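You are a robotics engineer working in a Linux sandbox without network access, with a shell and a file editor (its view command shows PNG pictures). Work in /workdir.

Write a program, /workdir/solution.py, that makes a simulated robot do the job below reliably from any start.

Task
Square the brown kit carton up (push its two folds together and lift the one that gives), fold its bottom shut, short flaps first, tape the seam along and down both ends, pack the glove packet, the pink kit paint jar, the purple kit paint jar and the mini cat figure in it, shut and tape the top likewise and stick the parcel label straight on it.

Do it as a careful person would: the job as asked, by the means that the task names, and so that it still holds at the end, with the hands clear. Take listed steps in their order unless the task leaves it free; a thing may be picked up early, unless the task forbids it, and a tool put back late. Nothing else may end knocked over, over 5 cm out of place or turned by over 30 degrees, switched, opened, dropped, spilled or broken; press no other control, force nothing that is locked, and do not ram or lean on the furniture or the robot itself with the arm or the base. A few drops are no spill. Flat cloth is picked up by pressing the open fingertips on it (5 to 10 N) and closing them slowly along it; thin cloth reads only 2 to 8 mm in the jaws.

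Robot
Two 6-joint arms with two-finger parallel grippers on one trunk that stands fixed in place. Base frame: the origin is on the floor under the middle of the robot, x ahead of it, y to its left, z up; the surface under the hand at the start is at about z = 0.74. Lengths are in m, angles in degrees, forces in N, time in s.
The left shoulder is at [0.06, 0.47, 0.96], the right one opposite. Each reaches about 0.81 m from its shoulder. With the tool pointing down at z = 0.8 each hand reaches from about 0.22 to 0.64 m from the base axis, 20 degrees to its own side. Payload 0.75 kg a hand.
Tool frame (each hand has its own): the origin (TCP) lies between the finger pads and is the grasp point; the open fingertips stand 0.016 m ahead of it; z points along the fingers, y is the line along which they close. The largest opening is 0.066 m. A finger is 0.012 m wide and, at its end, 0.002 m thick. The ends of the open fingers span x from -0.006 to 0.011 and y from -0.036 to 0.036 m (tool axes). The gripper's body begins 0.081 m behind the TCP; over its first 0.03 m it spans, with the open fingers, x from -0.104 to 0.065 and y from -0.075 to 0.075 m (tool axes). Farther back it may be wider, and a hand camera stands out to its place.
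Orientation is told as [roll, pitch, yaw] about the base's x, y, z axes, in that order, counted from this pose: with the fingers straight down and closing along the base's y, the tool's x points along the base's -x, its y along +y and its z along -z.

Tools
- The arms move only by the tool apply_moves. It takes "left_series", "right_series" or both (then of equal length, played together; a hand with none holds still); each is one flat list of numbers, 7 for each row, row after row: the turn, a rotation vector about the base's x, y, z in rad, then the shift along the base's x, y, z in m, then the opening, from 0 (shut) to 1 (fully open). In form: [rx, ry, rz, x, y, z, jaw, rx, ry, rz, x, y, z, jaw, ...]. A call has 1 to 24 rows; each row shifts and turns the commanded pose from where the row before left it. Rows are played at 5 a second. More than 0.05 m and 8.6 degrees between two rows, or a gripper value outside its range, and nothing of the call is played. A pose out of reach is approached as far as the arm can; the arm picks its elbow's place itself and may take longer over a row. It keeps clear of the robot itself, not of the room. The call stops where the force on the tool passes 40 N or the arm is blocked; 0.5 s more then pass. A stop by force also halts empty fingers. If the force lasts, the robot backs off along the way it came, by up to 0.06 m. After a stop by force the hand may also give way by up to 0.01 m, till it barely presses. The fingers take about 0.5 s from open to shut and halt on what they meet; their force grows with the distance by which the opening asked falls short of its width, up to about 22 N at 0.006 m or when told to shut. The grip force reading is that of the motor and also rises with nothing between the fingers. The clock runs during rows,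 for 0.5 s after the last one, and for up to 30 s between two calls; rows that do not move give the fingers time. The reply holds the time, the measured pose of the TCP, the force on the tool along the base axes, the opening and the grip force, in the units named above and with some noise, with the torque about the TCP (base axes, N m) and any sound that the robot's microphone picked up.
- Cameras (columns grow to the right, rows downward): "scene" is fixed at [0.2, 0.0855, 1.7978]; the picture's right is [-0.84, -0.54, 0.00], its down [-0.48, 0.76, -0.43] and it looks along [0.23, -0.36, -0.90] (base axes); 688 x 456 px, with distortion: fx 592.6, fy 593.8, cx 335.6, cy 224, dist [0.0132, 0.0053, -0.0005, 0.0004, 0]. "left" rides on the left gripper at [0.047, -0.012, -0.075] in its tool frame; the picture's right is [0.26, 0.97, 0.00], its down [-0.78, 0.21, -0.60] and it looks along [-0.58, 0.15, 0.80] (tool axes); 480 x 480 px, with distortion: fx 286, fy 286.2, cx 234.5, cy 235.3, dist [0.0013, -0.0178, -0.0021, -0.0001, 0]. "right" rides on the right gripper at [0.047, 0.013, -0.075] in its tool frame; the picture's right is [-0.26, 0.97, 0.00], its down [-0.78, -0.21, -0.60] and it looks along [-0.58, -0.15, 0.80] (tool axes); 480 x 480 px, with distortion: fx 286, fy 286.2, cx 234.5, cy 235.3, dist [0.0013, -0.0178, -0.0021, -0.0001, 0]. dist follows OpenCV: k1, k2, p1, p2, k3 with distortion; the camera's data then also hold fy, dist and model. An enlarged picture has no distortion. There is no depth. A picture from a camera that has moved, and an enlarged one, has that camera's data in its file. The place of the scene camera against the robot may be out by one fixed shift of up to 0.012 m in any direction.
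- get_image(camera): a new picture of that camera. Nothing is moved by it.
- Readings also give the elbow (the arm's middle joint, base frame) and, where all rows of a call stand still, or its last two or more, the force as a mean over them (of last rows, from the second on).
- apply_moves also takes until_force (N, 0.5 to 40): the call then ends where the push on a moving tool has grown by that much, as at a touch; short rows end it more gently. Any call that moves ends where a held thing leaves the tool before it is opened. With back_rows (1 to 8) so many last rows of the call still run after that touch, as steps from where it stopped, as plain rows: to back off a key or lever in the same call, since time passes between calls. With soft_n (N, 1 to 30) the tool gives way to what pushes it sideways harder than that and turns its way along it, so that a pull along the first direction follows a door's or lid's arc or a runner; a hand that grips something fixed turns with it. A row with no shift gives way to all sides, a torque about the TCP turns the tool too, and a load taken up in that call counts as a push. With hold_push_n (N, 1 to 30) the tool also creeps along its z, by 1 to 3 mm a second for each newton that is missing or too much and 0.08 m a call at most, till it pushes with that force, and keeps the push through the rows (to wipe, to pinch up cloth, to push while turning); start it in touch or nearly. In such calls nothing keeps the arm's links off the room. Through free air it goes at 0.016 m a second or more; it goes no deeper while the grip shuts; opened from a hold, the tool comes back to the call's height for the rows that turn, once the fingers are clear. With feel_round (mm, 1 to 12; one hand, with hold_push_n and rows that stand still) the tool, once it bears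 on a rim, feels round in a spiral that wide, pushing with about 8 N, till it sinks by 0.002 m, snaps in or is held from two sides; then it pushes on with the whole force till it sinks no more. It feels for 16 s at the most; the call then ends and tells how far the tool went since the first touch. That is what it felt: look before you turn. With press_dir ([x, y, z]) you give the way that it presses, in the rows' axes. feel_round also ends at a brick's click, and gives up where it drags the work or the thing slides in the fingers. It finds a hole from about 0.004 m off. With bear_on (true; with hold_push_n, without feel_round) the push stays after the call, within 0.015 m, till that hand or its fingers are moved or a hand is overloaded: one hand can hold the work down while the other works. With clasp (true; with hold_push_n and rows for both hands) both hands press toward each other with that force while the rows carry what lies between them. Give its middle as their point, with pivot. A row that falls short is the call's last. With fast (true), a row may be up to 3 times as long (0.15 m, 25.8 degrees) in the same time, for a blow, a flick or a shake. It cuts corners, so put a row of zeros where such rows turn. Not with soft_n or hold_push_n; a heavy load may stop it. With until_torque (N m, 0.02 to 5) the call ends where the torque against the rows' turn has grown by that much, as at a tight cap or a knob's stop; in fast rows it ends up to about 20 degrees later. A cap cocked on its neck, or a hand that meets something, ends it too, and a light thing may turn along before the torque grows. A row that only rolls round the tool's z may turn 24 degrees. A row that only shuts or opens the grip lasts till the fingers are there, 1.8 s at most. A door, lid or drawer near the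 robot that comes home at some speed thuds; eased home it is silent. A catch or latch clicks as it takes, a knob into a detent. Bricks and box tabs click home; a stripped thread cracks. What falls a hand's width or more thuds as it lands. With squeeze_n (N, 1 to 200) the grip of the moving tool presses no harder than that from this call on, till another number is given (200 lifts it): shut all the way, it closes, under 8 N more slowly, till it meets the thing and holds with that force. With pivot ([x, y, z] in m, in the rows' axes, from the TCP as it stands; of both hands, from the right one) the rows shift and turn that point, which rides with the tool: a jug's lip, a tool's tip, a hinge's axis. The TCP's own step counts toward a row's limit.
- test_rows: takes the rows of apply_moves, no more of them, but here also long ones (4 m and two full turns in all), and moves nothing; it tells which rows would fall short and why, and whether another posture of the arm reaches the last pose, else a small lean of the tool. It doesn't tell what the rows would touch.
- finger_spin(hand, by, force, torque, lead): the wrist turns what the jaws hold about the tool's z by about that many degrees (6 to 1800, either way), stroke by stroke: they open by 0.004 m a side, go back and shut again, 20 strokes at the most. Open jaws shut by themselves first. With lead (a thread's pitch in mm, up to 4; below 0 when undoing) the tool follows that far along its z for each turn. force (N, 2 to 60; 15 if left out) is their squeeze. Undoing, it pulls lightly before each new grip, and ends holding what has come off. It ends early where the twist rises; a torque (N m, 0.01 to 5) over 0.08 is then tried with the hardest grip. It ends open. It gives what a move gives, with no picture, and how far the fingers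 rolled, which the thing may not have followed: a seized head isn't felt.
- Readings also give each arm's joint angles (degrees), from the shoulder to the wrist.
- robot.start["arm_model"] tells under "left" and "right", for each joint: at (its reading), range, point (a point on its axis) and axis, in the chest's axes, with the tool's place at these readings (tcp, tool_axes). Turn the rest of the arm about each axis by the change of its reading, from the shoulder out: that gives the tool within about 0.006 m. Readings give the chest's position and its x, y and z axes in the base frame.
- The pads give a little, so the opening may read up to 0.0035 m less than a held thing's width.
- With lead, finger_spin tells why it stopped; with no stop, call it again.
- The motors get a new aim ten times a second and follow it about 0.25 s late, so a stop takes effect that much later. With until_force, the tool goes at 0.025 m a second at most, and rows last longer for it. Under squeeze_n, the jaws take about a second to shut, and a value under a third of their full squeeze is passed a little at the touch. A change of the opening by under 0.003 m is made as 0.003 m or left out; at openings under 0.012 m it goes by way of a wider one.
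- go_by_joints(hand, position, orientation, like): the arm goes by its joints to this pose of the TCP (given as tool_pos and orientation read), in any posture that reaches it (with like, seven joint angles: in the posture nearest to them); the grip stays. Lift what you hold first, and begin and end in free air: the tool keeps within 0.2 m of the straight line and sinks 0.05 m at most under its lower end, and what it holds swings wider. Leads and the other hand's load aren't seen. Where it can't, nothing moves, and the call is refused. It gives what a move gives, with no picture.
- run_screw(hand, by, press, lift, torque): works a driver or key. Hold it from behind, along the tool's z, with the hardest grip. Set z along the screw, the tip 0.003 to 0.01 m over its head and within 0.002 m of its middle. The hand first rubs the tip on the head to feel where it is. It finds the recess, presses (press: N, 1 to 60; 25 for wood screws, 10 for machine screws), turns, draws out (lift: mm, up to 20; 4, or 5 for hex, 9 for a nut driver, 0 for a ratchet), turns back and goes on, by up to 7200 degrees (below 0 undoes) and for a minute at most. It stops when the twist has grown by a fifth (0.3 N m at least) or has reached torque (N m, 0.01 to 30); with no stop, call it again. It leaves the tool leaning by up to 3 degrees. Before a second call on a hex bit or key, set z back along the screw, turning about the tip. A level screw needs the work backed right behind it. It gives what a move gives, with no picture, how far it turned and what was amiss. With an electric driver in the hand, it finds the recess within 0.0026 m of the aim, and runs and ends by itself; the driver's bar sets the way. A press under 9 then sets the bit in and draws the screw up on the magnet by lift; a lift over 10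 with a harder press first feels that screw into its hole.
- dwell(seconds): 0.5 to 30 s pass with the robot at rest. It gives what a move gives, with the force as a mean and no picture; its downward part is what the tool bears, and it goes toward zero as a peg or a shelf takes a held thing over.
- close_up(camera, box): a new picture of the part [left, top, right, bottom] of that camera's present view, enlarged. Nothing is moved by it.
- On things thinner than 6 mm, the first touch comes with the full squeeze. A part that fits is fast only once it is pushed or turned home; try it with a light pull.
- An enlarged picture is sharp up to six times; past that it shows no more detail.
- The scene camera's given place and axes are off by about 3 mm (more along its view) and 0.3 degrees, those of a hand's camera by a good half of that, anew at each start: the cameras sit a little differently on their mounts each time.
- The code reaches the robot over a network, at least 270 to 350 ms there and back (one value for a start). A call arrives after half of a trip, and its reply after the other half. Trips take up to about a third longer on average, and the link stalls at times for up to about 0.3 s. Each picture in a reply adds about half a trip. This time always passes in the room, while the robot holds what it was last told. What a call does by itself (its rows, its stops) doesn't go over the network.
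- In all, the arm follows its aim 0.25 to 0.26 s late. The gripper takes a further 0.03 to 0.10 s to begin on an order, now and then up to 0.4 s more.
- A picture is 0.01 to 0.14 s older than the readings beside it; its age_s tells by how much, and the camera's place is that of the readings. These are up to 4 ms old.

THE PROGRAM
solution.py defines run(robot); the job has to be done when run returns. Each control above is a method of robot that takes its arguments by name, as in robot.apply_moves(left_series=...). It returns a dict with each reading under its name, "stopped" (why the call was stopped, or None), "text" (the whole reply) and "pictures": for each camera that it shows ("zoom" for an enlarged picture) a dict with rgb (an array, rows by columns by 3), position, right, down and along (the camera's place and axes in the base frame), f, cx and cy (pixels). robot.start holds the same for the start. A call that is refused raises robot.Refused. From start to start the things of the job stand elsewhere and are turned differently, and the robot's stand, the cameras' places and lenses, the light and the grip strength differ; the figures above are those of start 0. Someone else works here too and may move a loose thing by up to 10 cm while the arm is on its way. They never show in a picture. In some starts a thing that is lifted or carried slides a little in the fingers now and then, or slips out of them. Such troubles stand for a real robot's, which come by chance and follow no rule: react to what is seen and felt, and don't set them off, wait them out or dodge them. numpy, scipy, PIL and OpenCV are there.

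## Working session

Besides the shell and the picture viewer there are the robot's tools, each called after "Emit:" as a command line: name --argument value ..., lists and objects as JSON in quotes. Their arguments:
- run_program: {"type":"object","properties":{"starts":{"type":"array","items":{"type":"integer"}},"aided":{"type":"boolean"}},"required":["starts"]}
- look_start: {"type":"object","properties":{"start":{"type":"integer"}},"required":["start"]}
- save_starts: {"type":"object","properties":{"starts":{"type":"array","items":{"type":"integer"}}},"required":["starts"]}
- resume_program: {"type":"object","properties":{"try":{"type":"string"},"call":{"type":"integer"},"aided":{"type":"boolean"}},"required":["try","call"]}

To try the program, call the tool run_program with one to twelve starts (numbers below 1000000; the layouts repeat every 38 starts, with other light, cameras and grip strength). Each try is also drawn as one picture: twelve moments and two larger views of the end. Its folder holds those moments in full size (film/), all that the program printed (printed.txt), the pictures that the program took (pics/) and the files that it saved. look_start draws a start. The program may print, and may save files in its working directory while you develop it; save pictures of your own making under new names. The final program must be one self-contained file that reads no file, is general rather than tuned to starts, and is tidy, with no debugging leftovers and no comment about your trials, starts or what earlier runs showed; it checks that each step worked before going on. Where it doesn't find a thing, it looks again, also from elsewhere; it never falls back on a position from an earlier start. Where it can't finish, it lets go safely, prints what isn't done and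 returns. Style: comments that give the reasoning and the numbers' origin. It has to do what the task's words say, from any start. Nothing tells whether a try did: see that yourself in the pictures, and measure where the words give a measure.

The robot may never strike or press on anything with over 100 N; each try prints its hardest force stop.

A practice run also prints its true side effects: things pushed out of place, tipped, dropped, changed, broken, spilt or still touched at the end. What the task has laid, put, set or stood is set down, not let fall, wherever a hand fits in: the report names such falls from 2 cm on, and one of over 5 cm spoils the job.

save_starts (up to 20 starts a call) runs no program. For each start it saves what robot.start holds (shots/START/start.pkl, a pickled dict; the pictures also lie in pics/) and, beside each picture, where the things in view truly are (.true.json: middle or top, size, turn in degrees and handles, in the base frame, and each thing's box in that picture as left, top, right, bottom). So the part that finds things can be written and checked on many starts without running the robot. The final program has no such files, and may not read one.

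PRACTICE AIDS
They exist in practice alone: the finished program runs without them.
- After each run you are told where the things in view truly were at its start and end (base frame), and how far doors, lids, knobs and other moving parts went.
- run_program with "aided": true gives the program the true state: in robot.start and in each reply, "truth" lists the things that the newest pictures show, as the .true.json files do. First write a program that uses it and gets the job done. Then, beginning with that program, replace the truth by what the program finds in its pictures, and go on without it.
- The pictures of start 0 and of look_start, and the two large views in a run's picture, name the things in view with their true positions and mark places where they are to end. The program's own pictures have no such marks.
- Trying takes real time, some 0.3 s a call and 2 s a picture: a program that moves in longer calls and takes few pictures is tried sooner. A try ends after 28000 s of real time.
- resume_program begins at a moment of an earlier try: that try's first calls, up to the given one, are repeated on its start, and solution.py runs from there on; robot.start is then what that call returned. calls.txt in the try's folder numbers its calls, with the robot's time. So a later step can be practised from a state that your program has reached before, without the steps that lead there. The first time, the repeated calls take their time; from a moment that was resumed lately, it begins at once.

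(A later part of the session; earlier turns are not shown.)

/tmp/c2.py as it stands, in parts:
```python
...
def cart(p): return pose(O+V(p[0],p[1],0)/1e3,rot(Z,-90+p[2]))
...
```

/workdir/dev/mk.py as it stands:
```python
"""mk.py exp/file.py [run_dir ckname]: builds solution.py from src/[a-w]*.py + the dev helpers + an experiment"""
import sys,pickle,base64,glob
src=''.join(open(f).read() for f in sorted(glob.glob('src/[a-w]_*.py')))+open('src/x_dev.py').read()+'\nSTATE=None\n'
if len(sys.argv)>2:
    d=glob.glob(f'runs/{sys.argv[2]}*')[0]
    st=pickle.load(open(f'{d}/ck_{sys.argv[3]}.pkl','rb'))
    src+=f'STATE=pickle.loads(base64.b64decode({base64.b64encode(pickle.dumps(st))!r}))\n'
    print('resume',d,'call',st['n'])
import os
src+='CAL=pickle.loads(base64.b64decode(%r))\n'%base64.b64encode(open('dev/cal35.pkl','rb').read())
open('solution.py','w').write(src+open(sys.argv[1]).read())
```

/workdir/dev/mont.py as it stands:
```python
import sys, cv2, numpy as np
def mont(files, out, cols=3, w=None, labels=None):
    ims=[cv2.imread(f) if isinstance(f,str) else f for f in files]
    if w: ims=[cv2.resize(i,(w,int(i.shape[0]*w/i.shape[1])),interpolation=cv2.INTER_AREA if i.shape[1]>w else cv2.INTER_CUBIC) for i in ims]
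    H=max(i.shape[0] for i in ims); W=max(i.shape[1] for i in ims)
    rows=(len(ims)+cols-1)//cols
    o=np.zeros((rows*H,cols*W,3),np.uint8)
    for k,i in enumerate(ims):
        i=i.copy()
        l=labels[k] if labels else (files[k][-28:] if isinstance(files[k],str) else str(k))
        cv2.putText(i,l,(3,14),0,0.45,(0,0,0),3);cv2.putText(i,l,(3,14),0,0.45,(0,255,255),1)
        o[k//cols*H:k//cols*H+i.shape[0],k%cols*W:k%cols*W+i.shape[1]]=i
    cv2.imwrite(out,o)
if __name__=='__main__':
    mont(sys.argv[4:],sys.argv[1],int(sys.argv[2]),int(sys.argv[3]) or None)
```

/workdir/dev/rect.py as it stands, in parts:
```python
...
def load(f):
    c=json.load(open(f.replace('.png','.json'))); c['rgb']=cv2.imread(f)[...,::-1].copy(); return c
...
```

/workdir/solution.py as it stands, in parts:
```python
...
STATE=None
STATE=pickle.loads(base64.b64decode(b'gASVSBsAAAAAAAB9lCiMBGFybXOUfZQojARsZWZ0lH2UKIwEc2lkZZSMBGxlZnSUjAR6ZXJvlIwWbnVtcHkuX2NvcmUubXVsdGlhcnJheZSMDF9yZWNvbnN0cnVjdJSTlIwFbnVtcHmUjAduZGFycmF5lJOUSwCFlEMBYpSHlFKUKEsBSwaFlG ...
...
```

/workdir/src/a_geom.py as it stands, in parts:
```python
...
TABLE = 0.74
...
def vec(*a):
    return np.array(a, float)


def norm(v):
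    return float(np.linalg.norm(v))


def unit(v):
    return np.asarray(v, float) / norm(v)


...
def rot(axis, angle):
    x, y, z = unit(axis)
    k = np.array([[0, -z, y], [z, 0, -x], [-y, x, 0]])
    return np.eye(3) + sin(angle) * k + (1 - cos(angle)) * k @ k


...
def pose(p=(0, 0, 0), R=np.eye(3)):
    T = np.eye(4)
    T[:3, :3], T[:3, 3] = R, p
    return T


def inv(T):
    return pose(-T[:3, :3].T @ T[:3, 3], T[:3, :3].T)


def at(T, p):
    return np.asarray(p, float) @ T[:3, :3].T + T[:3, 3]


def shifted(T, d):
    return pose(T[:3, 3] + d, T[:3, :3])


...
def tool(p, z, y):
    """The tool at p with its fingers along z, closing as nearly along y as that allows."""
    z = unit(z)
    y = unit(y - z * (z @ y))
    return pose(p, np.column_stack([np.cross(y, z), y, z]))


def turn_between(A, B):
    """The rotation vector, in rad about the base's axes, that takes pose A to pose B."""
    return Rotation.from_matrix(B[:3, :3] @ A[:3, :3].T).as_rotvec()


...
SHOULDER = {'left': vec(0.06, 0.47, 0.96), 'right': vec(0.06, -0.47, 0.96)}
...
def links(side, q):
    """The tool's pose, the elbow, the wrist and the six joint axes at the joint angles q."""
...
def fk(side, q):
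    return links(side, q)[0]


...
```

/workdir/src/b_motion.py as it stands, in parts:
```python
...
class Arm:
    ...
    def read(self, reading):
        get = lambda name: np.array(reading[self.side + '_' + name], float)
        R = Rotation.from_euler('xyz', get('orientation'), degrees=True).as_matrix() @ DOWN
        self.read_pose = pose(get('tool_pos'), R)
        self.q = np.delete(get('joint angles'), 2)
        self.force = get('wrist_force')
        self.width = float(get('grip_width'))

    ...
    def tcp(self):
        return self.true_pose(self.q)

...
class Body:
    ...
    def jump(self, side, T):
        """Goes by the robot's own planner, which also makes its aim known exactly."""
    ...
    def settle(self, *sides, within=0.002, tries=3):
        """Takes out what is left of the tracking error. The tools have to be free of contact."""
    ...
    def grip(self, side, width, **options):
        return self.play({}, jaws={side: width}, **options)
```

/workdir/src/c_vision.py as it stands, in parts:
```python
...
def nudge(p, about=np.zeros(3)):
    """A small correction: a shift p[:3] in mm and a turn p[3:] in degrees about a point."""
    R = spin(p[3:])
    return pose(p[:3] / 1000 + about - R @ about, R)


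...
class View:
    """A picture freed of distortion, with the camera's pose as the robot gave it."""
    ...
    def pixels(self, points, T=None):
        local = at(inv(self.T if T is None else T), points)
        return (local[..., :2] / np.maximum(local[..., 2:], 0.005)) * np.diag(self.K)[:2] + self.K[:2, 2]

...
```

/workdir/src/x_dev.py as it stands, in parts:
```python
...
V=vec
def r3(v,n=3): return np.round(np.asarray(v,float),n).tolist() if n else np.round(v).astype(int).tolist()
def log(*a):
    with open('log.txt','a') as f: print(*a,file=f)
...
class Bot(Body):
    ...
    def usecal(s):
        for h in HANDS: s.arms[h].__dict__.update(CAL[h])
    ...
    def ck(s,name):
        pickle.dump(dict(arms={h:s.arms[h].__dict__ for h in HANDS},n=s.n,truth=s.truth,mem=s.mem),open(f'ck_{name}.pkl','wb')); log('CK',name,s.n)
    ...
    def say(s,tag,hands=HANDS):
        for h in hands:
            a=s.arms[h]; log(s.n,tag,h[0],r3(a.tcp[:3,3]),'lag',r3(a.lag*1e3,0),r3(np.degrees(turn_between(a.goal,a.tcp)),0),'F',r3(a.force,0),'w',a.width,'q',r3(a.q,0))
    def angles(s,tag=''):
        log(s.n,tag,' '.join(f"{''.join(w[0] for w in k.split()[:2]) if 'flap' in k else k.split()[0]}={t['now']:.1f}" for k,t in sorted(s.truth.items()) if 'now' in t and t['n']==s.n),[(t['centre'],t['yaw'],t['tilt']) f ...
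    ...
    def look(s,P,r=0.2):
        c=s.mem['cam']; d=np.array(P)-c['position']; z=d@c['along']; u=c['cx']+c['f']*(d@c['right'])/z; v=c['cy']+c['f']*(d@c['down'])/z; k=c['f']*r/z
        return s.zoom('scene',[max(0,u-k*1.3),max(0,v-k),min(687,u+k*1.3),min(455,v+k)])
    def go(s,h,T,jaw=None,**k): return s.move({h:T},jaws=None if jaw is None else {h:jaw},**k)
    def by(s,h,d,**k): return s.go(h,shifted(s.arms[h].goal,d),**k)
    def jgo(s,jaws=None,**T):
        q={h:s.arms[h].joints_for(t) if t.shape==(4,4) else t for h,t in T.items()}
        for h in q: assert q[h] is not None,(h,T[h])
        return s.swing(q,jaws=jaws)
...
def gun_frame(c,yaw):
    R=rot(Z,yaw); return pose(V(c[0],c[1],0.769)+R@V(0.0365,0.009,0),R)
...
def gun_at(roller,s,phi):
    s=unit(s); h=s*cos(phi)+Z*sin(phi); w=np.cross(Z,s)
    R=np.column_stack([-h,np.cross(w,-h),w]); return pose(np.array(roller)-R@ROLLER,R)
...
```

View /workdir/v/a.png

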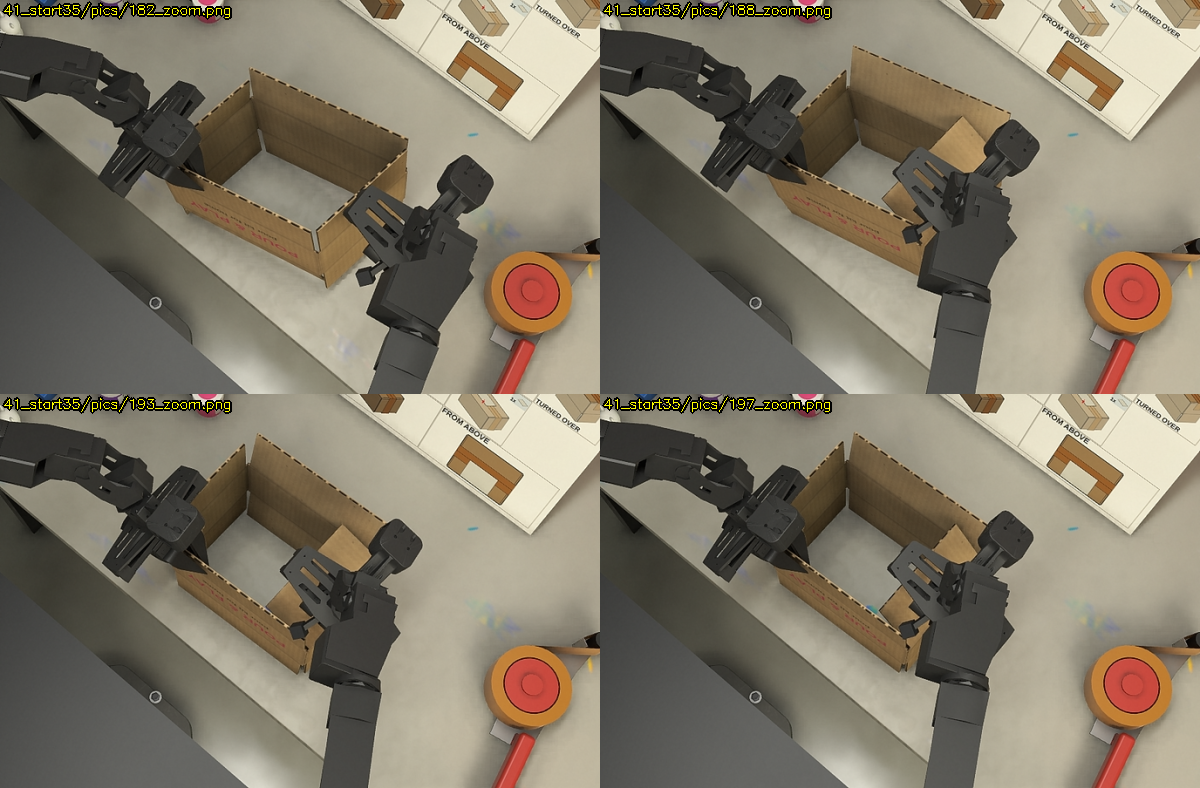

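```bash
cd /workdir; cat dev/lib.py; cat >> src/a_geom.py <<'E'
# ---------------------------------------------------------------- room to move
# The hand is taken as points on a few solids, measured in the scene camera's pictures and
# checked against the gripper's given size. Everything else is taken as boxes.


def solid(near, far, step=0.009):
    """Points on the skin between two rectangles (z, x from, x to, y from, y to) across the tool."""
    points = []
    count = int(abs(near[0] - far[0]) / step) + 2
    for k, (z, x0, x1, y0, y1) in enumerate(np.linspace(near, far, count)):
        xs, ys = (np.linspace(a, b, int(abs(b - a) / step) + 2) for a, b in ((x0, x1), (y0, y1)))
        points += [(x, y, z) for x in xs for y in ys if k in (0, count - 1) or x in (x0, x1) or y in (y0, y1)]
    return np.array(points)


FINGER = solid((0.016, -0.0015, 0.008, 0, 0.002), (-0.081, -0.027, 0.027, 0, 0.03))
PALM = np.vstack([solid((-0.081, -0.028, 0.028, -0.075, 0.075), (-0.111, -0.028, 0.028, -0.075, 0.075), 0.014),
                  solid((-0.111, -0.03, 0.03, -0.036, 0.036), (-0.2, -0.03, 0.03, -0.036, 0.036), 0.02),
                  solid((-0.09, -0.104, -0.06, -0.022, 0.022), (-0.135, -0.104, -0.03, -0.022, 0.022), 0.014)])
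LENS = solid((-0.066, 0.038, 0.065, 0.0, 0.026), (-0.095, 0.03, 0.065, 0.0, 0.026), 0.013)
LINK_RADIUS = 0.045


def hand_points(side, width):
    """The gripper in the tool's frame, with the fingers that far apart."""
    finger = FINGER + Y * width / 2
    return np.vstack([finger, finger * vec(1, -1, 1), PALM, LENS * vec(1, 1 if side == 'right' else -1, 1)])


def link_points(side, q):
    """Points along the middle of the upper arm and the forearm."""
    _, elbow, wrist, _ = links(side, q)
    return np.vstack([np.linspace(SHOULDER[side], elbow, 7), np.linspace(elbow, wrist, 10)])


def gap(points, boxes):
    """The least distance from the points to boxes given as (pose, size); below 0 inside one."""
    least = 1.0
    for T, size in boxes:
        d = np.abs((points - T[:3, 3]) @ T[:3, :3]) - np.asarray(size) / 2
        least = min(least, (np.linalg.norm(np.maximum(d, 0), axis=1) + np.minimum(d.max(1), 0)).min())
    return least


E
cat > dev/hm.py <<'E'
exec(open('dev/lib.py').read())
import sys,glob
out=[]
CAL=pickle.load(open('dev/cal35.pkl','rb'))
for f,h in (('runs/040_start35/shot_132.pkl','left'),('runs/039_start35/shot_123.pkl','right'),('runs/041_start35/shot_136.pkl','right'),('runs/039_start35/shot_111.pkl','right')):
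    s=pickle.load(open(f,'rb')); v=View(s['pic']); T=CAL[h]['base']@fk(h,s['q'][h]+CAL[h]['zero'])
    k=4; px=v.pixels(at(T,hand_points(h,s['w'][h]))); c=px.mean(0); r=110
    M=np.array([[k,0,-(c[0]-r)*k],[0,k,-(c[1]-r)*k]]); im=cv2.warpAffine(np.clip(v.rgb*1.6,0,255).astype(np.uint8),M,(2*r*k,2*r*k),flags=cv2.INTER_CUBIC)
    for p in px: cv2.circle(im,tuple((M@np.r_[p,1]).astype(int).tolist()),1,(0,255,0),-1)
    out.append(cv2.resize(im,(700,700),interpolation=cv2.INTER_AREA))
cv2.imwrite('v/a.png',np.vstack([np.hstack(out[:2]),np.hstack(out[2:])])[...,::-1])
E
ls runs/040_start35/*.pkl runs/039_start35/*.pkl runs/041_start35/shot*; python3 dev/hm.py
```

```text
import glob as _g
for _f in sorted(_g.glob('/workdir/src/[a-x]_*.py')): exec(compile(open(_f).read(),_f,'exec'))
np.set_printoptions(precision=3,suppress=True,linewidth=170)
runs/039_start35/ck_air.pkl
runs/039_start35/ck_pinch.pkl
runs/039_start35/ck_stand.pkl
runs/039_start35/shot_111.pkl
runs/039_start35/shot_123.pkl
runs/039_start35/shot_125.pkl
runs/039_start35/shot_129.pkl
runs/040_start35/ck_s120.pkl
runs/040_start35/ck_s150.pkl
runs/040_start35/ck_s90.pkl
runs/040_start35/shot_132.pkl
runs/040_start35/shot_136.pkl
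runs/040_start35/shot_140.pkl
runs/040_start35/shot_146.pkl
runs/041_start35/shot_136.pkl
runs/041_start35/shot_141.pkl
runs/041_start35/shot_145.pkl
runs/041_start35/shot_149.pkl
```

View /workdir/v/a.png

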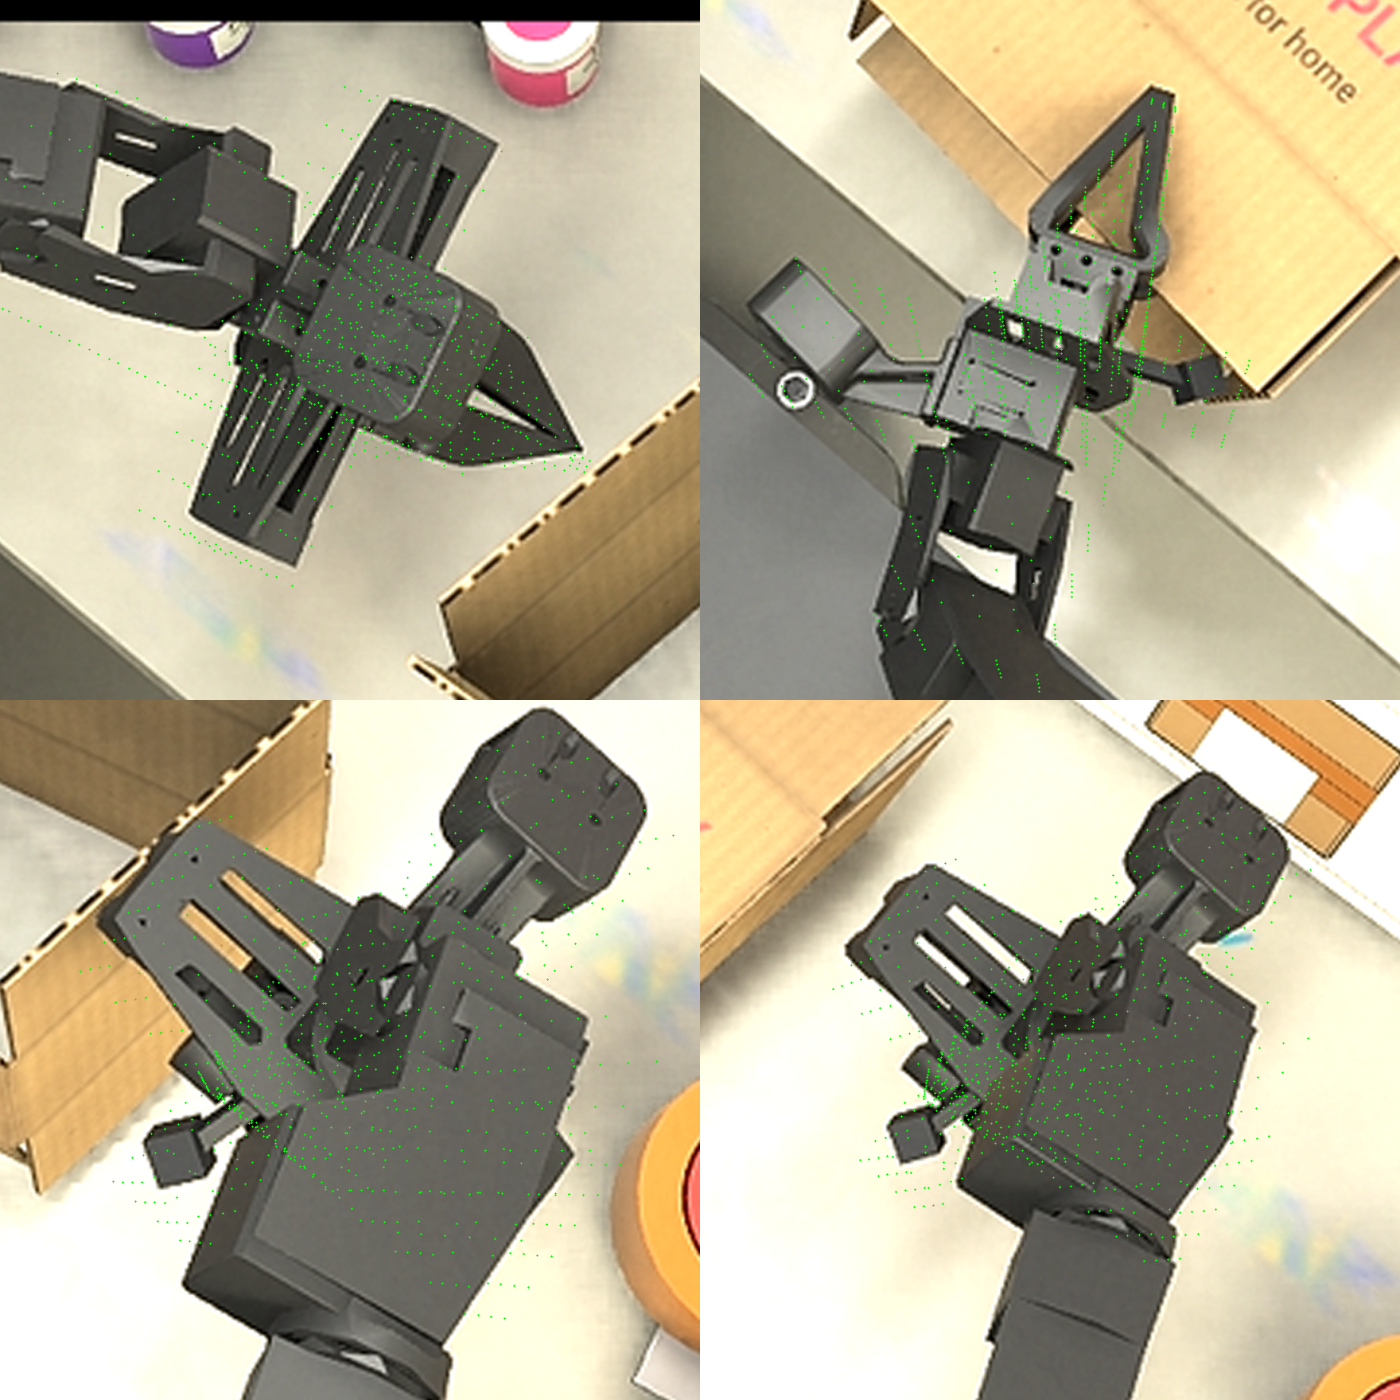

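```bash
cd /workdir; cat dev/cal1.py; python3 dev/cal1.py runs/015_start35 2>&1 | tail -40
```

```text
exec(open('/workdir/dev/lib.py').read())
import glob,time,sys
run=sys.argv[1]; start=int(run.split('start')[1])
st=pickle.load(open(f'shots/{start}/start.pkl','rb'))
arms={h:Arm(h,st) for h in HANDS}
mount={h:inv(arms[h].read_pose)@camera_pose(st['pictures'][h]) for h in HANDS}
S=[pickle.load(open(f,'rb')) for f in sorted(glob.glob(f'{run}/shot_*.pkl'))]
views=[]
for s in S[1:]:
    v=View(s['pic'])
    if s['cam'] in HANDS:
        h=v.side=s['cam']; T=v.given@inv(mount[h]); v.q=ik(h,T,s['q'][h])
        for f in finger_points(s['w'][h]): v.hide(at(T,f))
    v.im=v.rgb[...,0]-v.rgb[...,2]; views.append(v)
def edges(d):
    E=[]; zl=lambda e:0.007+e*0.035; zb=0.0122
    for sg in (-1,1):
        a,b_,g=0.123+d[0]/1e3,0.127+d[1]/1e3,0.004+d[2]/1e3
        L=[(0.15-g,0.055,zl(.146)),(0.15-g,a,zl(.146)),(g,a,zl(0)),(g,0.055,zl(0))]
        B=[(0.37-g,0.057,zb),(0.37-g,b_,zb),(0.15+g,b_,zb),(0.15+g,0.057,zb)]
        for P in (L,B):
            P=[V(x,sg*y,z) for x,y,z in P][::sg]; E+=list(zip(P,P[1:]))
    return E
N0=edge_points(edges(np.zeros(3))); dN=[]
def pts(d):
    out=[]
    for (a,b),(a0,b0) in zip(edges(d),edges(np.zeros(3))):
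        n=max(2,int(norm(b0-a0)/0.008)); out+=list(a+np.outer((np.arange(n)+.5)/n,b-a))
    return np.array(out)
sig=np.r_[30,30,10, 8,8,8,.3,.3,.3, np.tile(np.r_[.7,.4,.4,2.5,1.5,2.5, 3,3,3,.15,.15,.15, 1.5,1.5,2,.2,.2,.2],2), 2,2,2]
O=V(0.474,0.005,TABLE)
def cam(v,p):
    if v.side is None: return nudge(p[3:9],v.given[:3,3])@v.given
    k=9+18*HANDS.index(v.side); return nudge(p[k+6:k+12],SHOULDER[v.side])@fk(v.side,v.q+p[k:k+6])@mount[v.side]@nudge(p[k+12:k+18])
def cart(p): return pose(O+V(p[0],p[1],0)/1e3,rot(Z,-90+p[2]))
p=np.zeros(len(sig)); t0=time.time()
for reach in (30,20,8,4,3):
    M=[]
    for v in views:
        v.T=cam(v,p); P=pts(p[-3:]); PP=at(cart(p),np.stack([P,P+N0[:,1]-N0[:,0]],1)); M.append(find_steps(v,v.im,PP,reach,12))
    def res(p,split=False):
        P=at(cart(p),pts(p[-3:])); r=[((v.pixels(P[m[0]],cam(v,p))-m[1][m[0]])*m[2][m[0]]).sum(1) for v,m in zip(views,M)]
        if split: return r
        r=np.concatenate(r); c=reach/5; return np.r_[np.sign(r)*c*np.sqrt(np.log1p((r/c)**2))/2,p/sig]
    p=least_squares(res,p,x_scale=sig,max_nfev=8).x
    print(reach,[(len(r),round(float(np.median(np.abs(r))),2)) for r in res(p,1)],round(time.time()-t0,1))
print('carton',p[:3],'dims',p[-3:],'\nscene',p[3:9])
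for i,h in enumerate(HANDS): print(h,p[9+18*i:15+18*i],p[15+18*i:21+18*i],p[21+18*i:27+18*i])
def tp(h,q,p): k=9+18*HANDS.index(h); return nudge(p[k+6:k+12],SHOULDER[h])@fk(h,q+p[k:k+6])
for h,q in (('left',V(37,52,72,44,42,-83)),('left',V(40,54,66,27,47,24)),('right',V(3,34,105,25,43,-106)),('right',V(8,34,104,8,42,-88))): print(h,(at(tp(h,q,p),[0,0,.016])-at(fk(h,q),[0,0,.016]))*1e3)
ims=[]
for v,m in zip(views,M):
    im=np.clip(v.rgb[...,::-1]*(0.5+0.5*v.free[...,None])+(1-v.free[...,None])*V(60,0,0),0,255).astype(np.uint8).copy()
    for a,b_ in edges(p[-3:]): cv2.line(im,*[tuple((v.pixels(at(cart(p),x))*16).astype(int).tolist()) for x in (a,b_)],(0,255,0),1,cv2.LINE_AA,4)
    for x in m[1][m[0]]: cv2.circle(im,tuple(x.round().astype(int).tolist()),1,(0,0,255),-1)
    ims.append(cv2.resize(im,(480,480)))
cv2.imwrite('v/a.png',np.vstack([np.hstack(ims[0:3]),np.hstack([ims[4],ims[5],ims[8]])]))
pickle.dump({h:dict(zero=p[9+18*i:15+18*i],base=cart(0*p)@inv(cart(p))@nudge(np.r_[p[15+18*i:21+18*i]],SHOULDER[h])) for i,h in enumerate(HANDS)},open(f'dev/cal{start}.pkl','wb'))
30 [(143, 0.41), (114, 0.32), (108, 0.43), (111, 0.47), (127, 0.27), (108, 0.53), (79, 0.45), (110, 0.68), (98, 0.39), (85, 0.71), (81, 0.46)] 0.7
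20 [(150, 0.43), (136, 0.2), (113, 0.31), (124, 0.33), (144, 0.31), (120, 0.39), (116, 0.35), (126, 0.33), (106, 0.21), (98, 0.28), (108, 0.35)] 1.3
8 [(148, 0.37), (135, 0.2), (112, 0.21), (120, 0.24), (141, 0.27), (119, 0.34), (115, 0.29), (125, 0.25), (104, 0.13), (98, 0.26), (106, 0.25)] 2.0
4 [(128, 0.15), (130, 0.15), (104, 0.14), (101, 0.14), (131, 0.17), (109, 0.32), (116, 0.23), (105, 0.16), (104, 0.12), (89, 0.2), (101, 0.13)] 2.8
3 [(128, 0.13), (121, 0.13), (104, 0.09), (110, 0.17), (119, 0.17), (112, 0.36), (98, 0.24), (99, 0.1), (102, 0.13), (89, 0.16), (91, 0.08)] 3.5
carton [-0.252  7.821  0.314] dims [-0.078 -0.527 -0.674] 
scene [-3.032 -0.039  5.702  0.001  0.034  0.231]
left [ 0.18   0.295  0.001 -3.001  1.96   2.868] [ 0.713 -0.499  0.012  0.061 -0.023 -0.008] [ 0.687 -0.667  0.311  0.121  0.161  0.084]
right [-0.524 -0.04  -0.081  3.732 -0.88   3.343] [-0.284  0.426  1.62   0.031  0.01  -0.024] [ 0.095 -0.171  0.845 -0.004  0.141  0.129]
left [-7.721  6.281 -8.124]
left [-4.721  8.987 -7.561]
right [7.261 4.262 4.739]
right [4.475 5.969 3.251]
```

```bash
cd /workdir; cat > /tmp/t.py <<'E'
exec(open('dev/lib.py').read())
CAL=pickle.load(open('dev/cal35.pkl','rb'))
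def fr(tr):
    g=lambda n:[t for t in tr if t['name'].endswith(n)][0]
    t=g('back bottom flap'); a=unit(t['axis']); 
    d=V(*t['centre'])-t['pivot']; d=unit(d-a*(a@d)); return pose(t['pivot'],np.column_stack([a,np.cross(d,a),d])),t
for f in ('ck_pinch','shot_123','shot_125'):
    s=pickle.load(open(f'runs/039_start35/{f}.pkl','rb'))
    if f[0]=='c': q=s['arms']['right']['q']; tr=list(s['truth'].values())
    else: q=s['q']['right']; tr=s['truth']
    F,t=fr(tr)
    for nm,T in (('cal',CAL['right']['base']@fk('right',q+CAL['right']['zero'])),('raw',fk('right',q))):
        H=inv(F)@T; print(f,nm,q.round(),'tip',at(H,(0.003,0,0.016))*1e3,'z',H[:3,2],'y',H[:3,1])
    print(t)
E
python3 /tmp/t.py
```

```text
ck_pinch cal [  64.   38.  110. -135.   66.   63.] tip [-1.126 -0.179 20.992] z [-0.447  0.015 -0.895] y [ 0.01  -1.    -0.022]
ck_pinch raw [  64.   38.  110. -135.   66.   63.] tip [-20.363   4.968  31.04 ] z [-0.503  0.049 -0.863] y [ 0.069 -0.993 -0.097]
{'name': 'brown kit carton back bottom flap', 'centre': [0.42, -0.05, 0.905], 'handles': [[0.386, -0.082, 0.907]], 'moves': 'turns', 'axis': [-0.1, -0.99, 0.0], 'pivot': [0.457, -0.054, 0.903], 'now': -0.1, 'shut_open': [90.0, 0.0], 'n': 121}
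shot_123 cal [  65.   -4.  146. -132.   63.   57.] tip [-2.128 -0.044 19.324] z [-0.452 -0.005 -0.892] y [-0.001 -1.     0.006]
shot_123 raw [  65.   -4.  146. -132.   63.   57.] tip [-19.473   6.725  26.424] z [-0.503  0.034 -0.864] y [ 0.059 -0.996 -0.074]
{'name': 'brown kit carton back bottom flap', 'centre': [0.337, -0.203, 1.022], 'handles': [[0.304, -0.235, 1.024]], 'moves': 'turns', 'axis': [-0.11, -0.99, 0.02], 'pivot': [0.375, -0.207, 1.021], 'now': -1.3, 'shut_open': [90.0, 0.0]}
shot_125 cal [ 23.  20.  76.  21.  76. -79.] tip [-1.31  -0.462 21.972] z [-0.446 -0.013 -0.895] y [-0.003 -1.     0.016]
shot_125 raw [ 23.  20.  76.  21.  76. -79.] tip [ 0.072 -1.04  13.85 ] z [-0.387 -0.02  -0.922] y [ 0.08  -0.997 -0.012]
{'name': 'brown kit carton back bottom flap', 'centre': [0.479, -0.208, 1.02], 'handles': [[0.48, -0.244, 1.049]], 'moves': 'turns', 'axis': [0.06, -1.0, 0.0], 'pivot': [0.481, -0.208, 0.981], 'now': -6.5, 'shut_open': [90.0, 0.0]}
```

```bash
cd /workdir; cat > dev/hm.py <<'E'
exec(open('dev/lib.py').read())
import sys,glob
out=[]
CAL=pickle.load(open('dev/cal35.pkl','rb'))
O=V(0.474,0.005,TABLE); cart=lambda p: pose(O+V(p[0],p[1],0)/1e3,rot(Z,-90+p[2]))
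for f,h in (('runs/040_start35/shot_132.pkl','left'),('runs/039_start35/shot_123.pkl','right'),('runs/041_start35/shot_136.pkl','right'),('runs/039_start35/shot_111.pkl','left')):
    s=pickle.load(open(f,'rb')); v=View(s['pic']); T=CAL[h]['base']@fk(h,s['q'][h]+CAL[h]['zero'])
    v.T=cart([0,0,0])@inv(cart([-0.252,7.821,0.314]))@nudge(V(-3.032,-0.039,5.702,0.001,0.034,0.231),v.given[:3,3])@v.given
    k=4; c=v.pixels(at(T,V(-0.02,0,-0.08))); r=100
    M=np.array([[k,0,-(c[0]-r)*k],[0,k,-(c[1]-r)*k]]); im=cv2.warpAffine(np.clip(v.rgb*1.6,0,255).astype(np.uint8),M,(2*r*k,2*r*k),flags=cv2.INTER_CUBIC)
    fin=FINGER+Y*s['w'][h]/2
    for P,col in ((fin,(255,0,0)),(fin*V(1,-1,1),(255,0,0)),(PALM[(PALM[:,2]>-0.112)&(abs(PALM[:,0])<0.029)],(0,255,0)),(PALM[PALM[:,0]<-0.031],(0,128,255)),(LENS*V(1,1 if h=='right' else -1,1),(255,0,255))):
        px=np.c_[v.pixels(at(T,P)),np.ones(len(P))]@M.T; cv2.polylines(im,[cv2.convexHull(px.astype(np.int32))],True,col,1,cv2.LINE_AA)
    for p in ((0,0,-0.2),(0,0,-0.1),(0,0,0),(0.047,0.013*(1 if h=='right' else -1),-0.075)): cv2.circle(im,tuple((M@np.r_[v.pixels(at(T,p)),1]).astype(int).tolist()),4,(255,255,0),-1)
    out.append(cv2.resize(im,(600,600),interpolation=cv2.INTER_AREA))
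cv2.imwrite('v/a.png',np.vstack([np.hstack(out[:2]),np.hstack(out[2:])])[...,::-1])
E
python3 dev/hm.py
```

```text
(no output)
```

View /workdir/v/a.png

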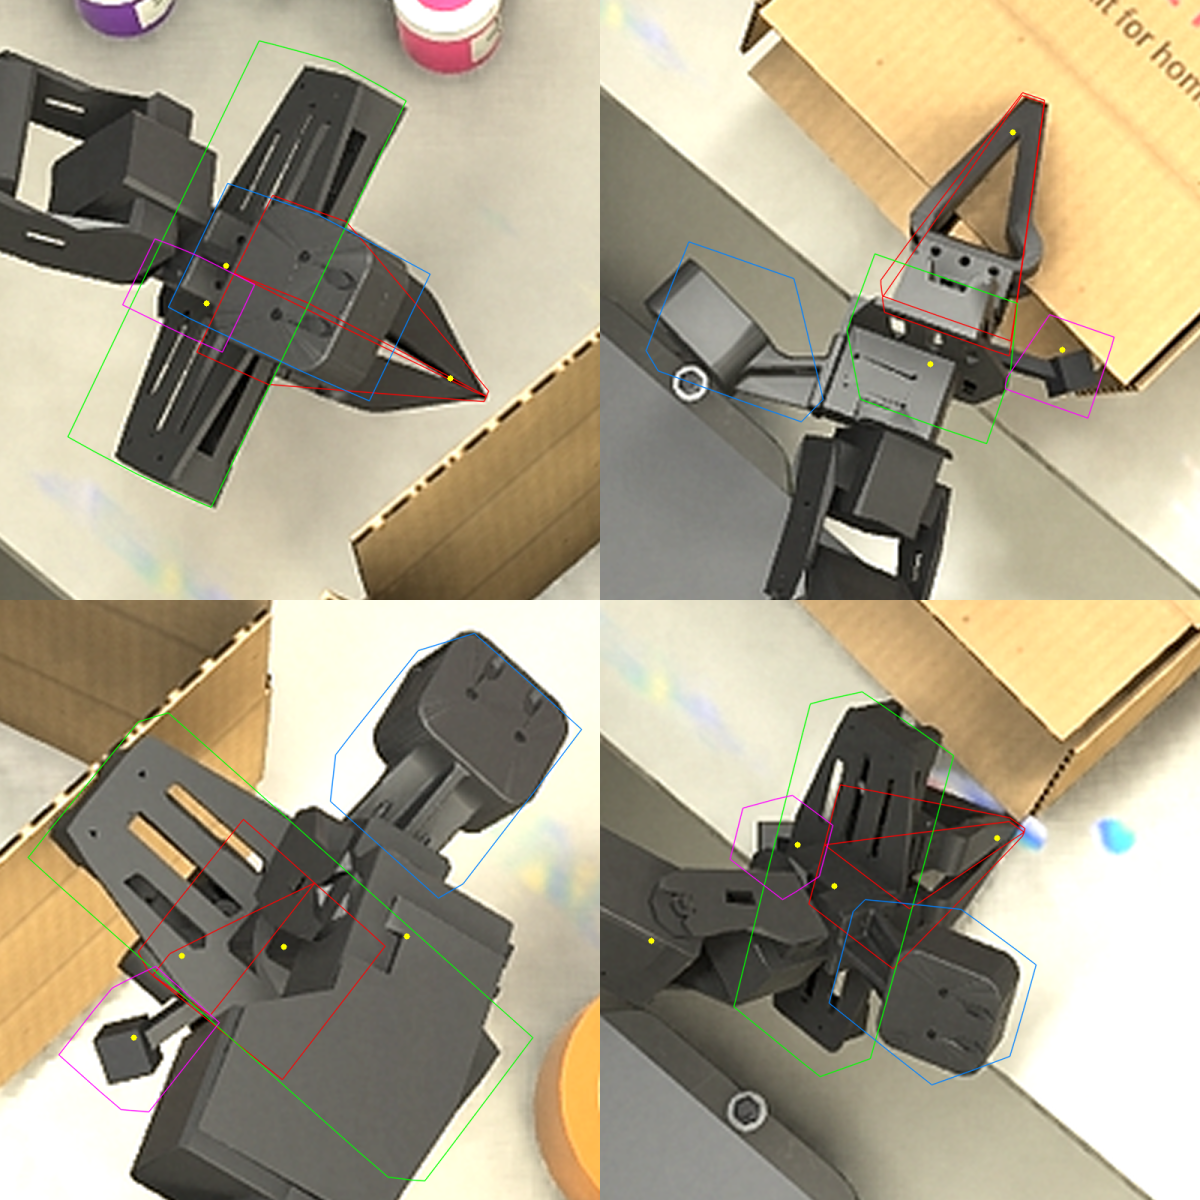

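```bash
cd /workdir; python3 - <<'E'
s=open('src/a_geom.py').read()
a=s.index('FINGER = solid('); b=s.index('LINK_RADIUS')
s=s[:a]+'''FINGER = np.vstack([solid((0.016, -0.0015, 0.008, 0, 0.002), (-0.04, -0.023, 0.022, 0, 0.022)),
                    solid((-0.048, -0.023, 0.022, 0, 0.023), (-0.081, -0.022, 0.014, 0, 0.028), 0.014)])
PALM = np.vstack([solid((-0.081, -0.028, 0.01, -0.075, 0.075), (-0.106, -0.028, 0.01, -0.075, 0.075), 0.012),
                  solid((-0.083, -0.035, 0.02, -0.03, 0.03), (-0.2, -0.025, 0.025, -0.03, 0.03), 0.018),
                  solid((-0.097, -0.104, -0.075, -0.022, 0.022), (-0.135, -0.095, -0.03, -0.022, 0.022), 0.014)])
LENS = solid((-0.072, 0.043, 0.06, 0.005, 0.024), (-0.092, 0.04, 0.065, 0.005, 0.024), 0.01)
'''+s[b:]
open('src/a_geom.py','w').write(s)
E
grep -l -i "gun_at" exp/*.py old/* 2>/dev/null; cat exp/e5.py | head -40; ls runs/007_start4/pics | head -40; ls runs/00[5-9]*/ -d; cat runs/007_start4/log.txt | tail -30 | cut -c1-200
```

```text
exp/e2.py
exp/e4.py
old/x_base_v1.py
def run(robot):
    b=Bot(robot,STATE); h='right'; s=Y
    H=tool([-0.085,-0.0245,-0.014],[0,0,-1],[0,1,0])
    def chk(tag):
        b.say(tag,[h]); b.look([0.44,-0.33,0.76],0.09); log('   true',gun_truth(b),'pred',gun_pred(b.tcp(h)@inv(H)))
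    b.by(h,s*0.1,v=0.04); chk('roll'); b.ck('rolled')
    b.by(h,[0,0.02,0.05],v=0.04); chk('lift')
    b.by(h,[0,0.04,0.0],v=0.04); chk('pull')
    b.by(h,[0,0.0,0.06],v=0.04); chk('pull')
000_left.json
000_left.png
000_right.json
000_right.png
000_scene.json
000_scene.png
003_zoom.json
003_zoom.png
006_zoom.json
006_zoom.png
008_zoom.json
008_zoom.png
011_zoom.json
011_zoom.png
013_right.json
013_right.png
014_zoom.json
014_zoom.png
017_zoom.json
017_zoom.png
019_left.json
019_left.png
022_left.json
022_left.png
023_right.json
023_right.png
024_zoom.json
024_zoom.png
runs/005_start4/
runs/006_start4/
runs/007_start4/
runs/008_start4/
runs/009_start4/
2 v r p [0.601, -0.676, 0.844] err [-5.0, 3.0, -8.0] [1.0, 1.0, -1.0] F [-10.0, 3.0, 2.0] w 0.066 0.0 q [-8.0, 49.0, 65.0, -46.0, 66.0, -92.0]
3 close_up !! None ['2.66 times; it has an f, cx and cy of its own']
4 v r p [0.575, -0.658, 0.83] err [-6.0, -1.0, -25.0] [0.0, 3.0, -1.0] F [11.0, 0.0, -5.0] w 0.066 0.1 q [-2.0, 45.0, 86.0, -73.0, 60.0, -50.0]
5 close_up !! None ['2.66 times; it has an f, cx and cy of its own']
6 v r p [0.591, -0.635, 0.83] err [-5.0, -1.0, -9.0] [1.0, 1.0, -0.0] F [-11.0, -1.0, 4.0] w 0.066 0.1 q [3.0, 60.0, 69.0, -80.0, 83.0, -53.0]
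7 close_up !! None ['2.66 times; it has an f, cx and cy of its own']
8 v r p [0.61, -0.675, 0.823] err [-6.0, 5.0, -28.0] [1.0, 3.0, 1.0] F [10.0, -5.0, -4.0] w 0.066 0.0 q [-26.0, 39.0, 84.0, 33.0, 29.0, 114.0]
9 close_up !! None ['2.66 times; it has an f, cx and cy of its own']
10 v r p [0.46, -0.636, 0.895] err [-1.0, -0.0, -16.0] [0.0, 1.0, -0.0] F [8.0, -1.0, -3.0] w 0.066 0.1 q [-7.0, 20.0, 104.0, 137.0, -60.0, 91.0]
12 close_up !! None ['10.33 times; it has an f, cx and cy of its own']
14 close_up !! None ['4.23 times; it has an f, cx and cy of its own']
20 close_up !! None ['4.23 times; it has an f, cx and cy of its own']
```

```bash
cd /workdir; ls runs/011_start4/pics runs/010_start4/pics | grep png | tr '\n' ' '; python3 dev/mont.py v/a.png 3 480 runs/007_start4/pics/003_zoom.png runs/007_start4/pics/006_zoom.png runs/007_start4/pics/008_zoom.png runs/007_start4/pics/011_zoom.png $(ls runs/011_start4/pics/*zoom.png | tail -5)
```

```text
015_left.png 024_left.png 030_left.png 032_left.png 034_left.png 037_left.png 031_left.png 033_scene.png 034_zoom.png 036_zoom.png 039_zoom.png 041_zoom.png 
```

View /workdir/v/a.png

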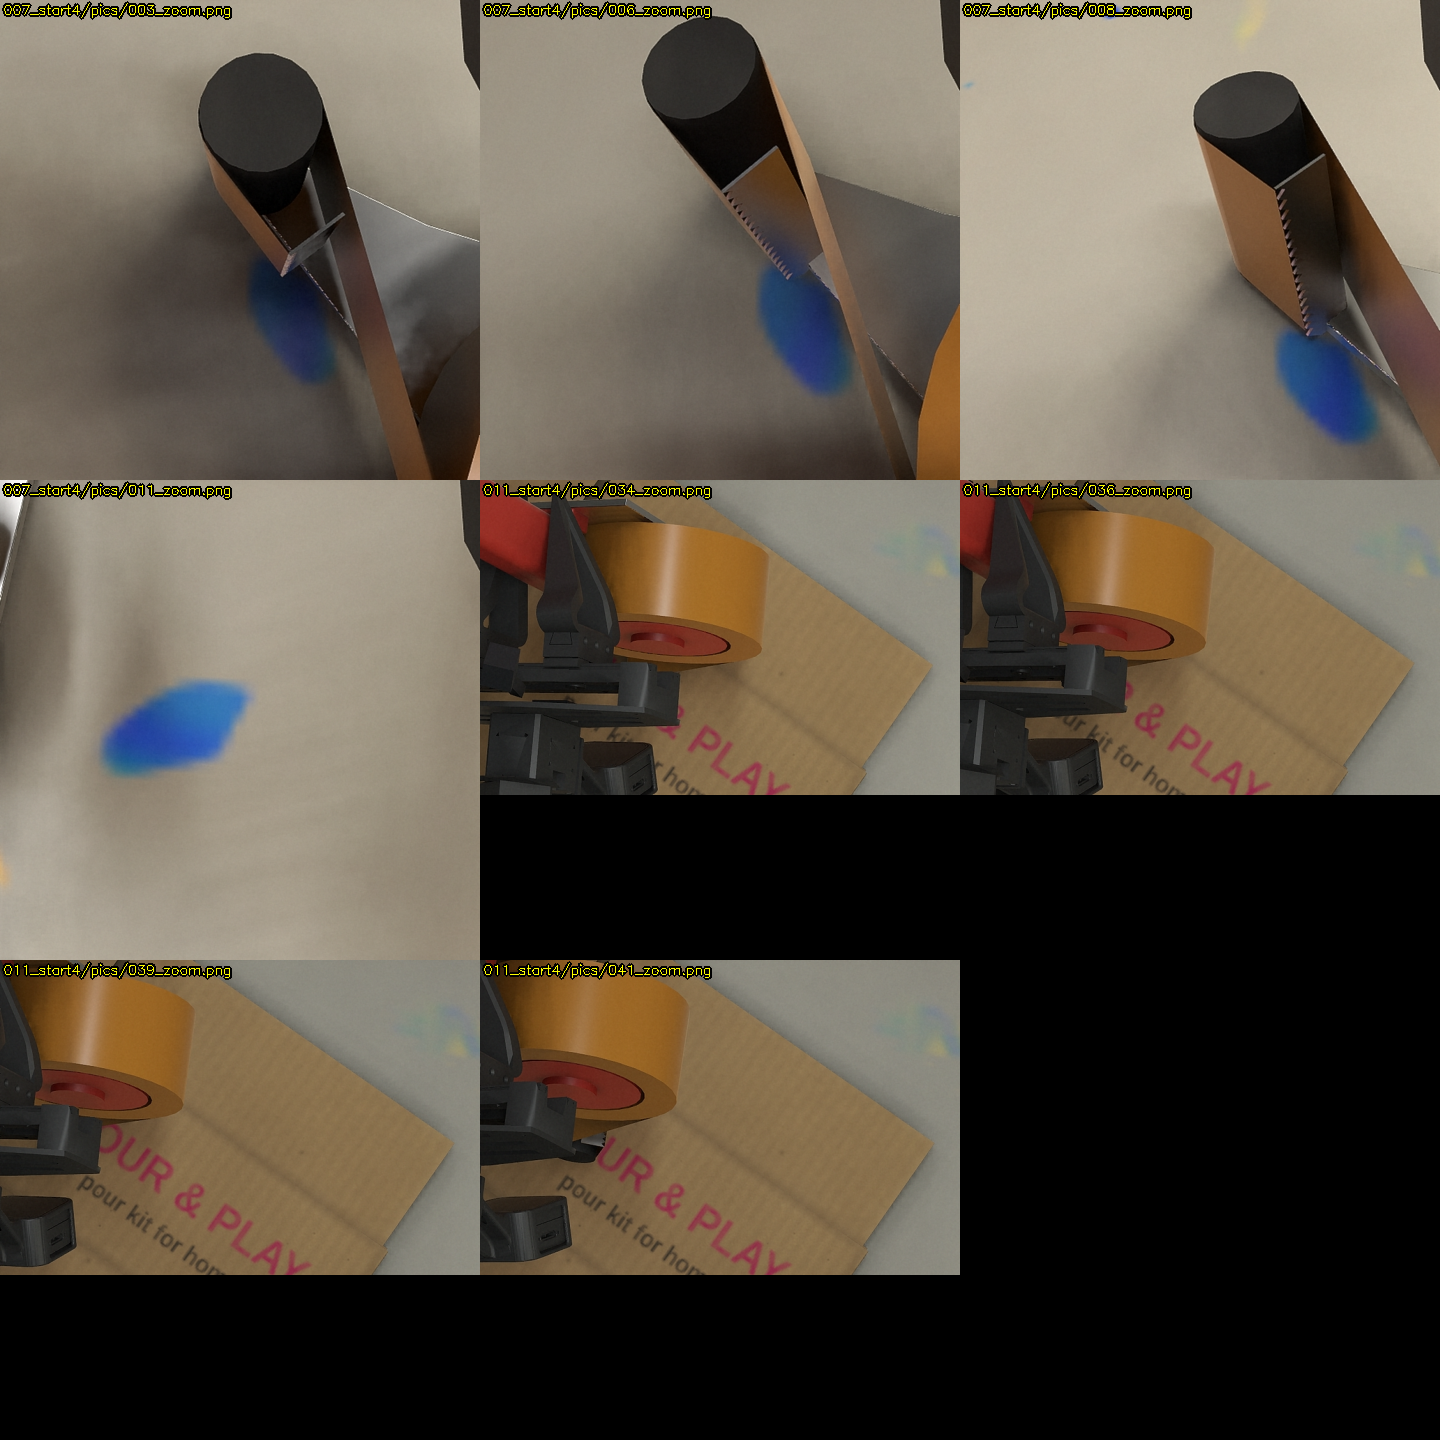

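```bash
cd /workdir; cat >> src/x_dev.py <<'E'
GRIP=tool(V(-0.085,-0.0245,-0.0125),-Z,Y)
def take_gun(b):
    t=b.truth['red tape gun']; G=gun_frame(t['centre'],t['yaw'])@GRIP
    b.jgo(right=shifted(G,0.13*Z),jaws=dict(right=0.05)); b.go('right',shifted(G,0.06*Z)); b.settle('right'); b.go('right',G,speed=0.06); b.grip('right',0,rest=3,squeeze_n=200); b.say('gun',['right']); b.by('right',0.15*Z)
def gun_err(b,tag=''):
    t=b.truth['red tape gun']; P=b.right.tcp@inv(GRIP)
    log(b.n,tag,'gun err(gun frame)',r3(1e3*(at(inv(P),V(*t['centre']))+V(0.0365,0.009,0)),0),'handle',r3(1e3*at(inv(P),V(*t['handles'][0])),0),t['n']==b.n,'lag',r3(b.right.lag*1e3,0),r3(np.degrees(turn_between(b.right.goal,b.right.tcp)),0),'w',b.right.width)
E
cat > exp/e18.py <<'E'
def run(robot):
    b=Bot(robot,STATE); b.usecal()
    b.jump('left',tool((0.3,0.25,1.05),-Z,Y)); b.jump('right',tool((0.35,-0.35,1.05),-Z,Y))
    take_gun(b); gun_err(b,'lifted'); b.ck('gun')
    P=lambda x,y,h,phi: gun_at(V(x,y,0.7522+0.012+h),-X,phi)@GRIP
    b.jgo(right=P(0.55,-0.3,0.08,45)); gun_err(b,'upright'); b.ck('up')
    for y,phi in ((-0.32,40),(-0.26,90),(-0.19,125)):
        b.go('right',P(0.52,y,0.03,phi)); b.settle('right'); b.go('right',P(0.52,y,-0.012,phi),speed=0.04); gun_err(b,f'down{phi}')
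        b.go('right',P(0.44,y,-0.012,phi),speed=0.04); gun_err(b,'rolled'); b.go('right',P(0.38,y,0.05,phi),speed=0.05); gun_err(b,'up'); b.angles(); b.look((0.46,y,0.78),0.13)
    b.go('right',P(0.33,-0.4,0.1,60)); b.look((0.46,-0.25,0.78),0.15)
E
python3 dev/mk.py exp/e18.py 015 cal; python3 dev/dry.py 35
```

```text
resume runs/015_start35 call 25Traceback (most recent call last):
  File "/workdir/dev/dry.py", line 39, in <module>
    r=Robot(); G['run'](r); print('dry ok',r.n,'calls',r.rows,'rows',r.bad,'bad')
               ~~~~~~~~^^^
  File "solution.py", line 548, in run
    b.go('right',P(0.52,y,0.03,phi)); b.settle('right'); b.go('right',P(0.52,y,-0.012,phi),speed=0.04); gun_err(b,f'down{phi}')
    ~~~~^^^^^^^^^^^^^^^^^^^^^^^^^^^^
  File "solution.py", line 488, in go
    def go(s,h,T,jaw=None,**k): return s.move({h:T},jaws=None if jaw is None else {h:jaw},**k)
                                       ~~~~~~^^^^^^^^^^^^^^^^^^^^^^^^^^^^^^^^^^^^^^^^^^^^^^^^^
  File "solution.py", line 310, in move
    raise Trouble(f'the {side} hand cannot reach {np.round(T[:3, 3], 2)}')
Trouble: the right hand cannot reach [ 0.66 -0.18  0.93]
```

```bash
cd /workdir; sed -i 's/((-0.32,40),(-0.26,90),(-0.19,125))/((-0.19,40),(-0.255,90),(-0.32,125))/; s/P(0.55,-0.3,0.08,45)/P(0.52,-0.25,0.08,45)/' exp/e18.py; python3 dev/mk.py exp/e18.py 015 cal; python3 dev/dry.py 35
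```

```text
resume runs/015_start35 call 25Traceback (most recent call last):
  File "/workdir/dev/dry.py", line 39, in <module>
    r=Robot(); G['run'](r); print('dry ok',r.n,'calls',r.rows,'rows',r.bad,'bad')
               ~~~~~~~~^^^
  File "solution.py", line 548, in run
    b.go('right',P(0.52,y,0.03,phi)); b.settle('right'); b.go('right',P(0.52,y,-0.012,phi),speed=0.04); gun_err(b,f'down{phi}')
    ~~~~^^^^^^^^^^^^^^^^^^^^^^^^^^^^
  File "solution.py", line 488, in go
    def go(s,h,T,jaw=None,**k): return s.move({h:T},jaws=None if jaw is None else {h:jaw},**k)
                                       ~~~~~~^^^^^^^^^^^^^^^^^^^^^^^^^^^^^^^^^^^^^^^^^^^^^^^^^
  File "solution.py", line 310, in move
    raise Trouble(f'the {side} hand cannot reach {np.round(T[:3, 3], 2)}')
Trouble: the right hand cannot reach [ 0.66 -0.31  0.93]
```

```bash
cd /workdir; sed -i 's/P(0.52,y,/P(0.47,y,/g; s/P(0.44,y,/P(0.40,y,/; s/P(0.38,y,0.05/P(0.34,y,0.05/; s/b.look((0.46,y,0.78),0.13)/b.look((0.44,y,0.78),0.13)/' exp/e18.py; python3 dev/mk.py exp/e18.py 015 cal; python3 dev/dry.py 35
```

```text
resume runs/015_start35 call 25
dry ok 25 calls 143 rows 0 bad
```

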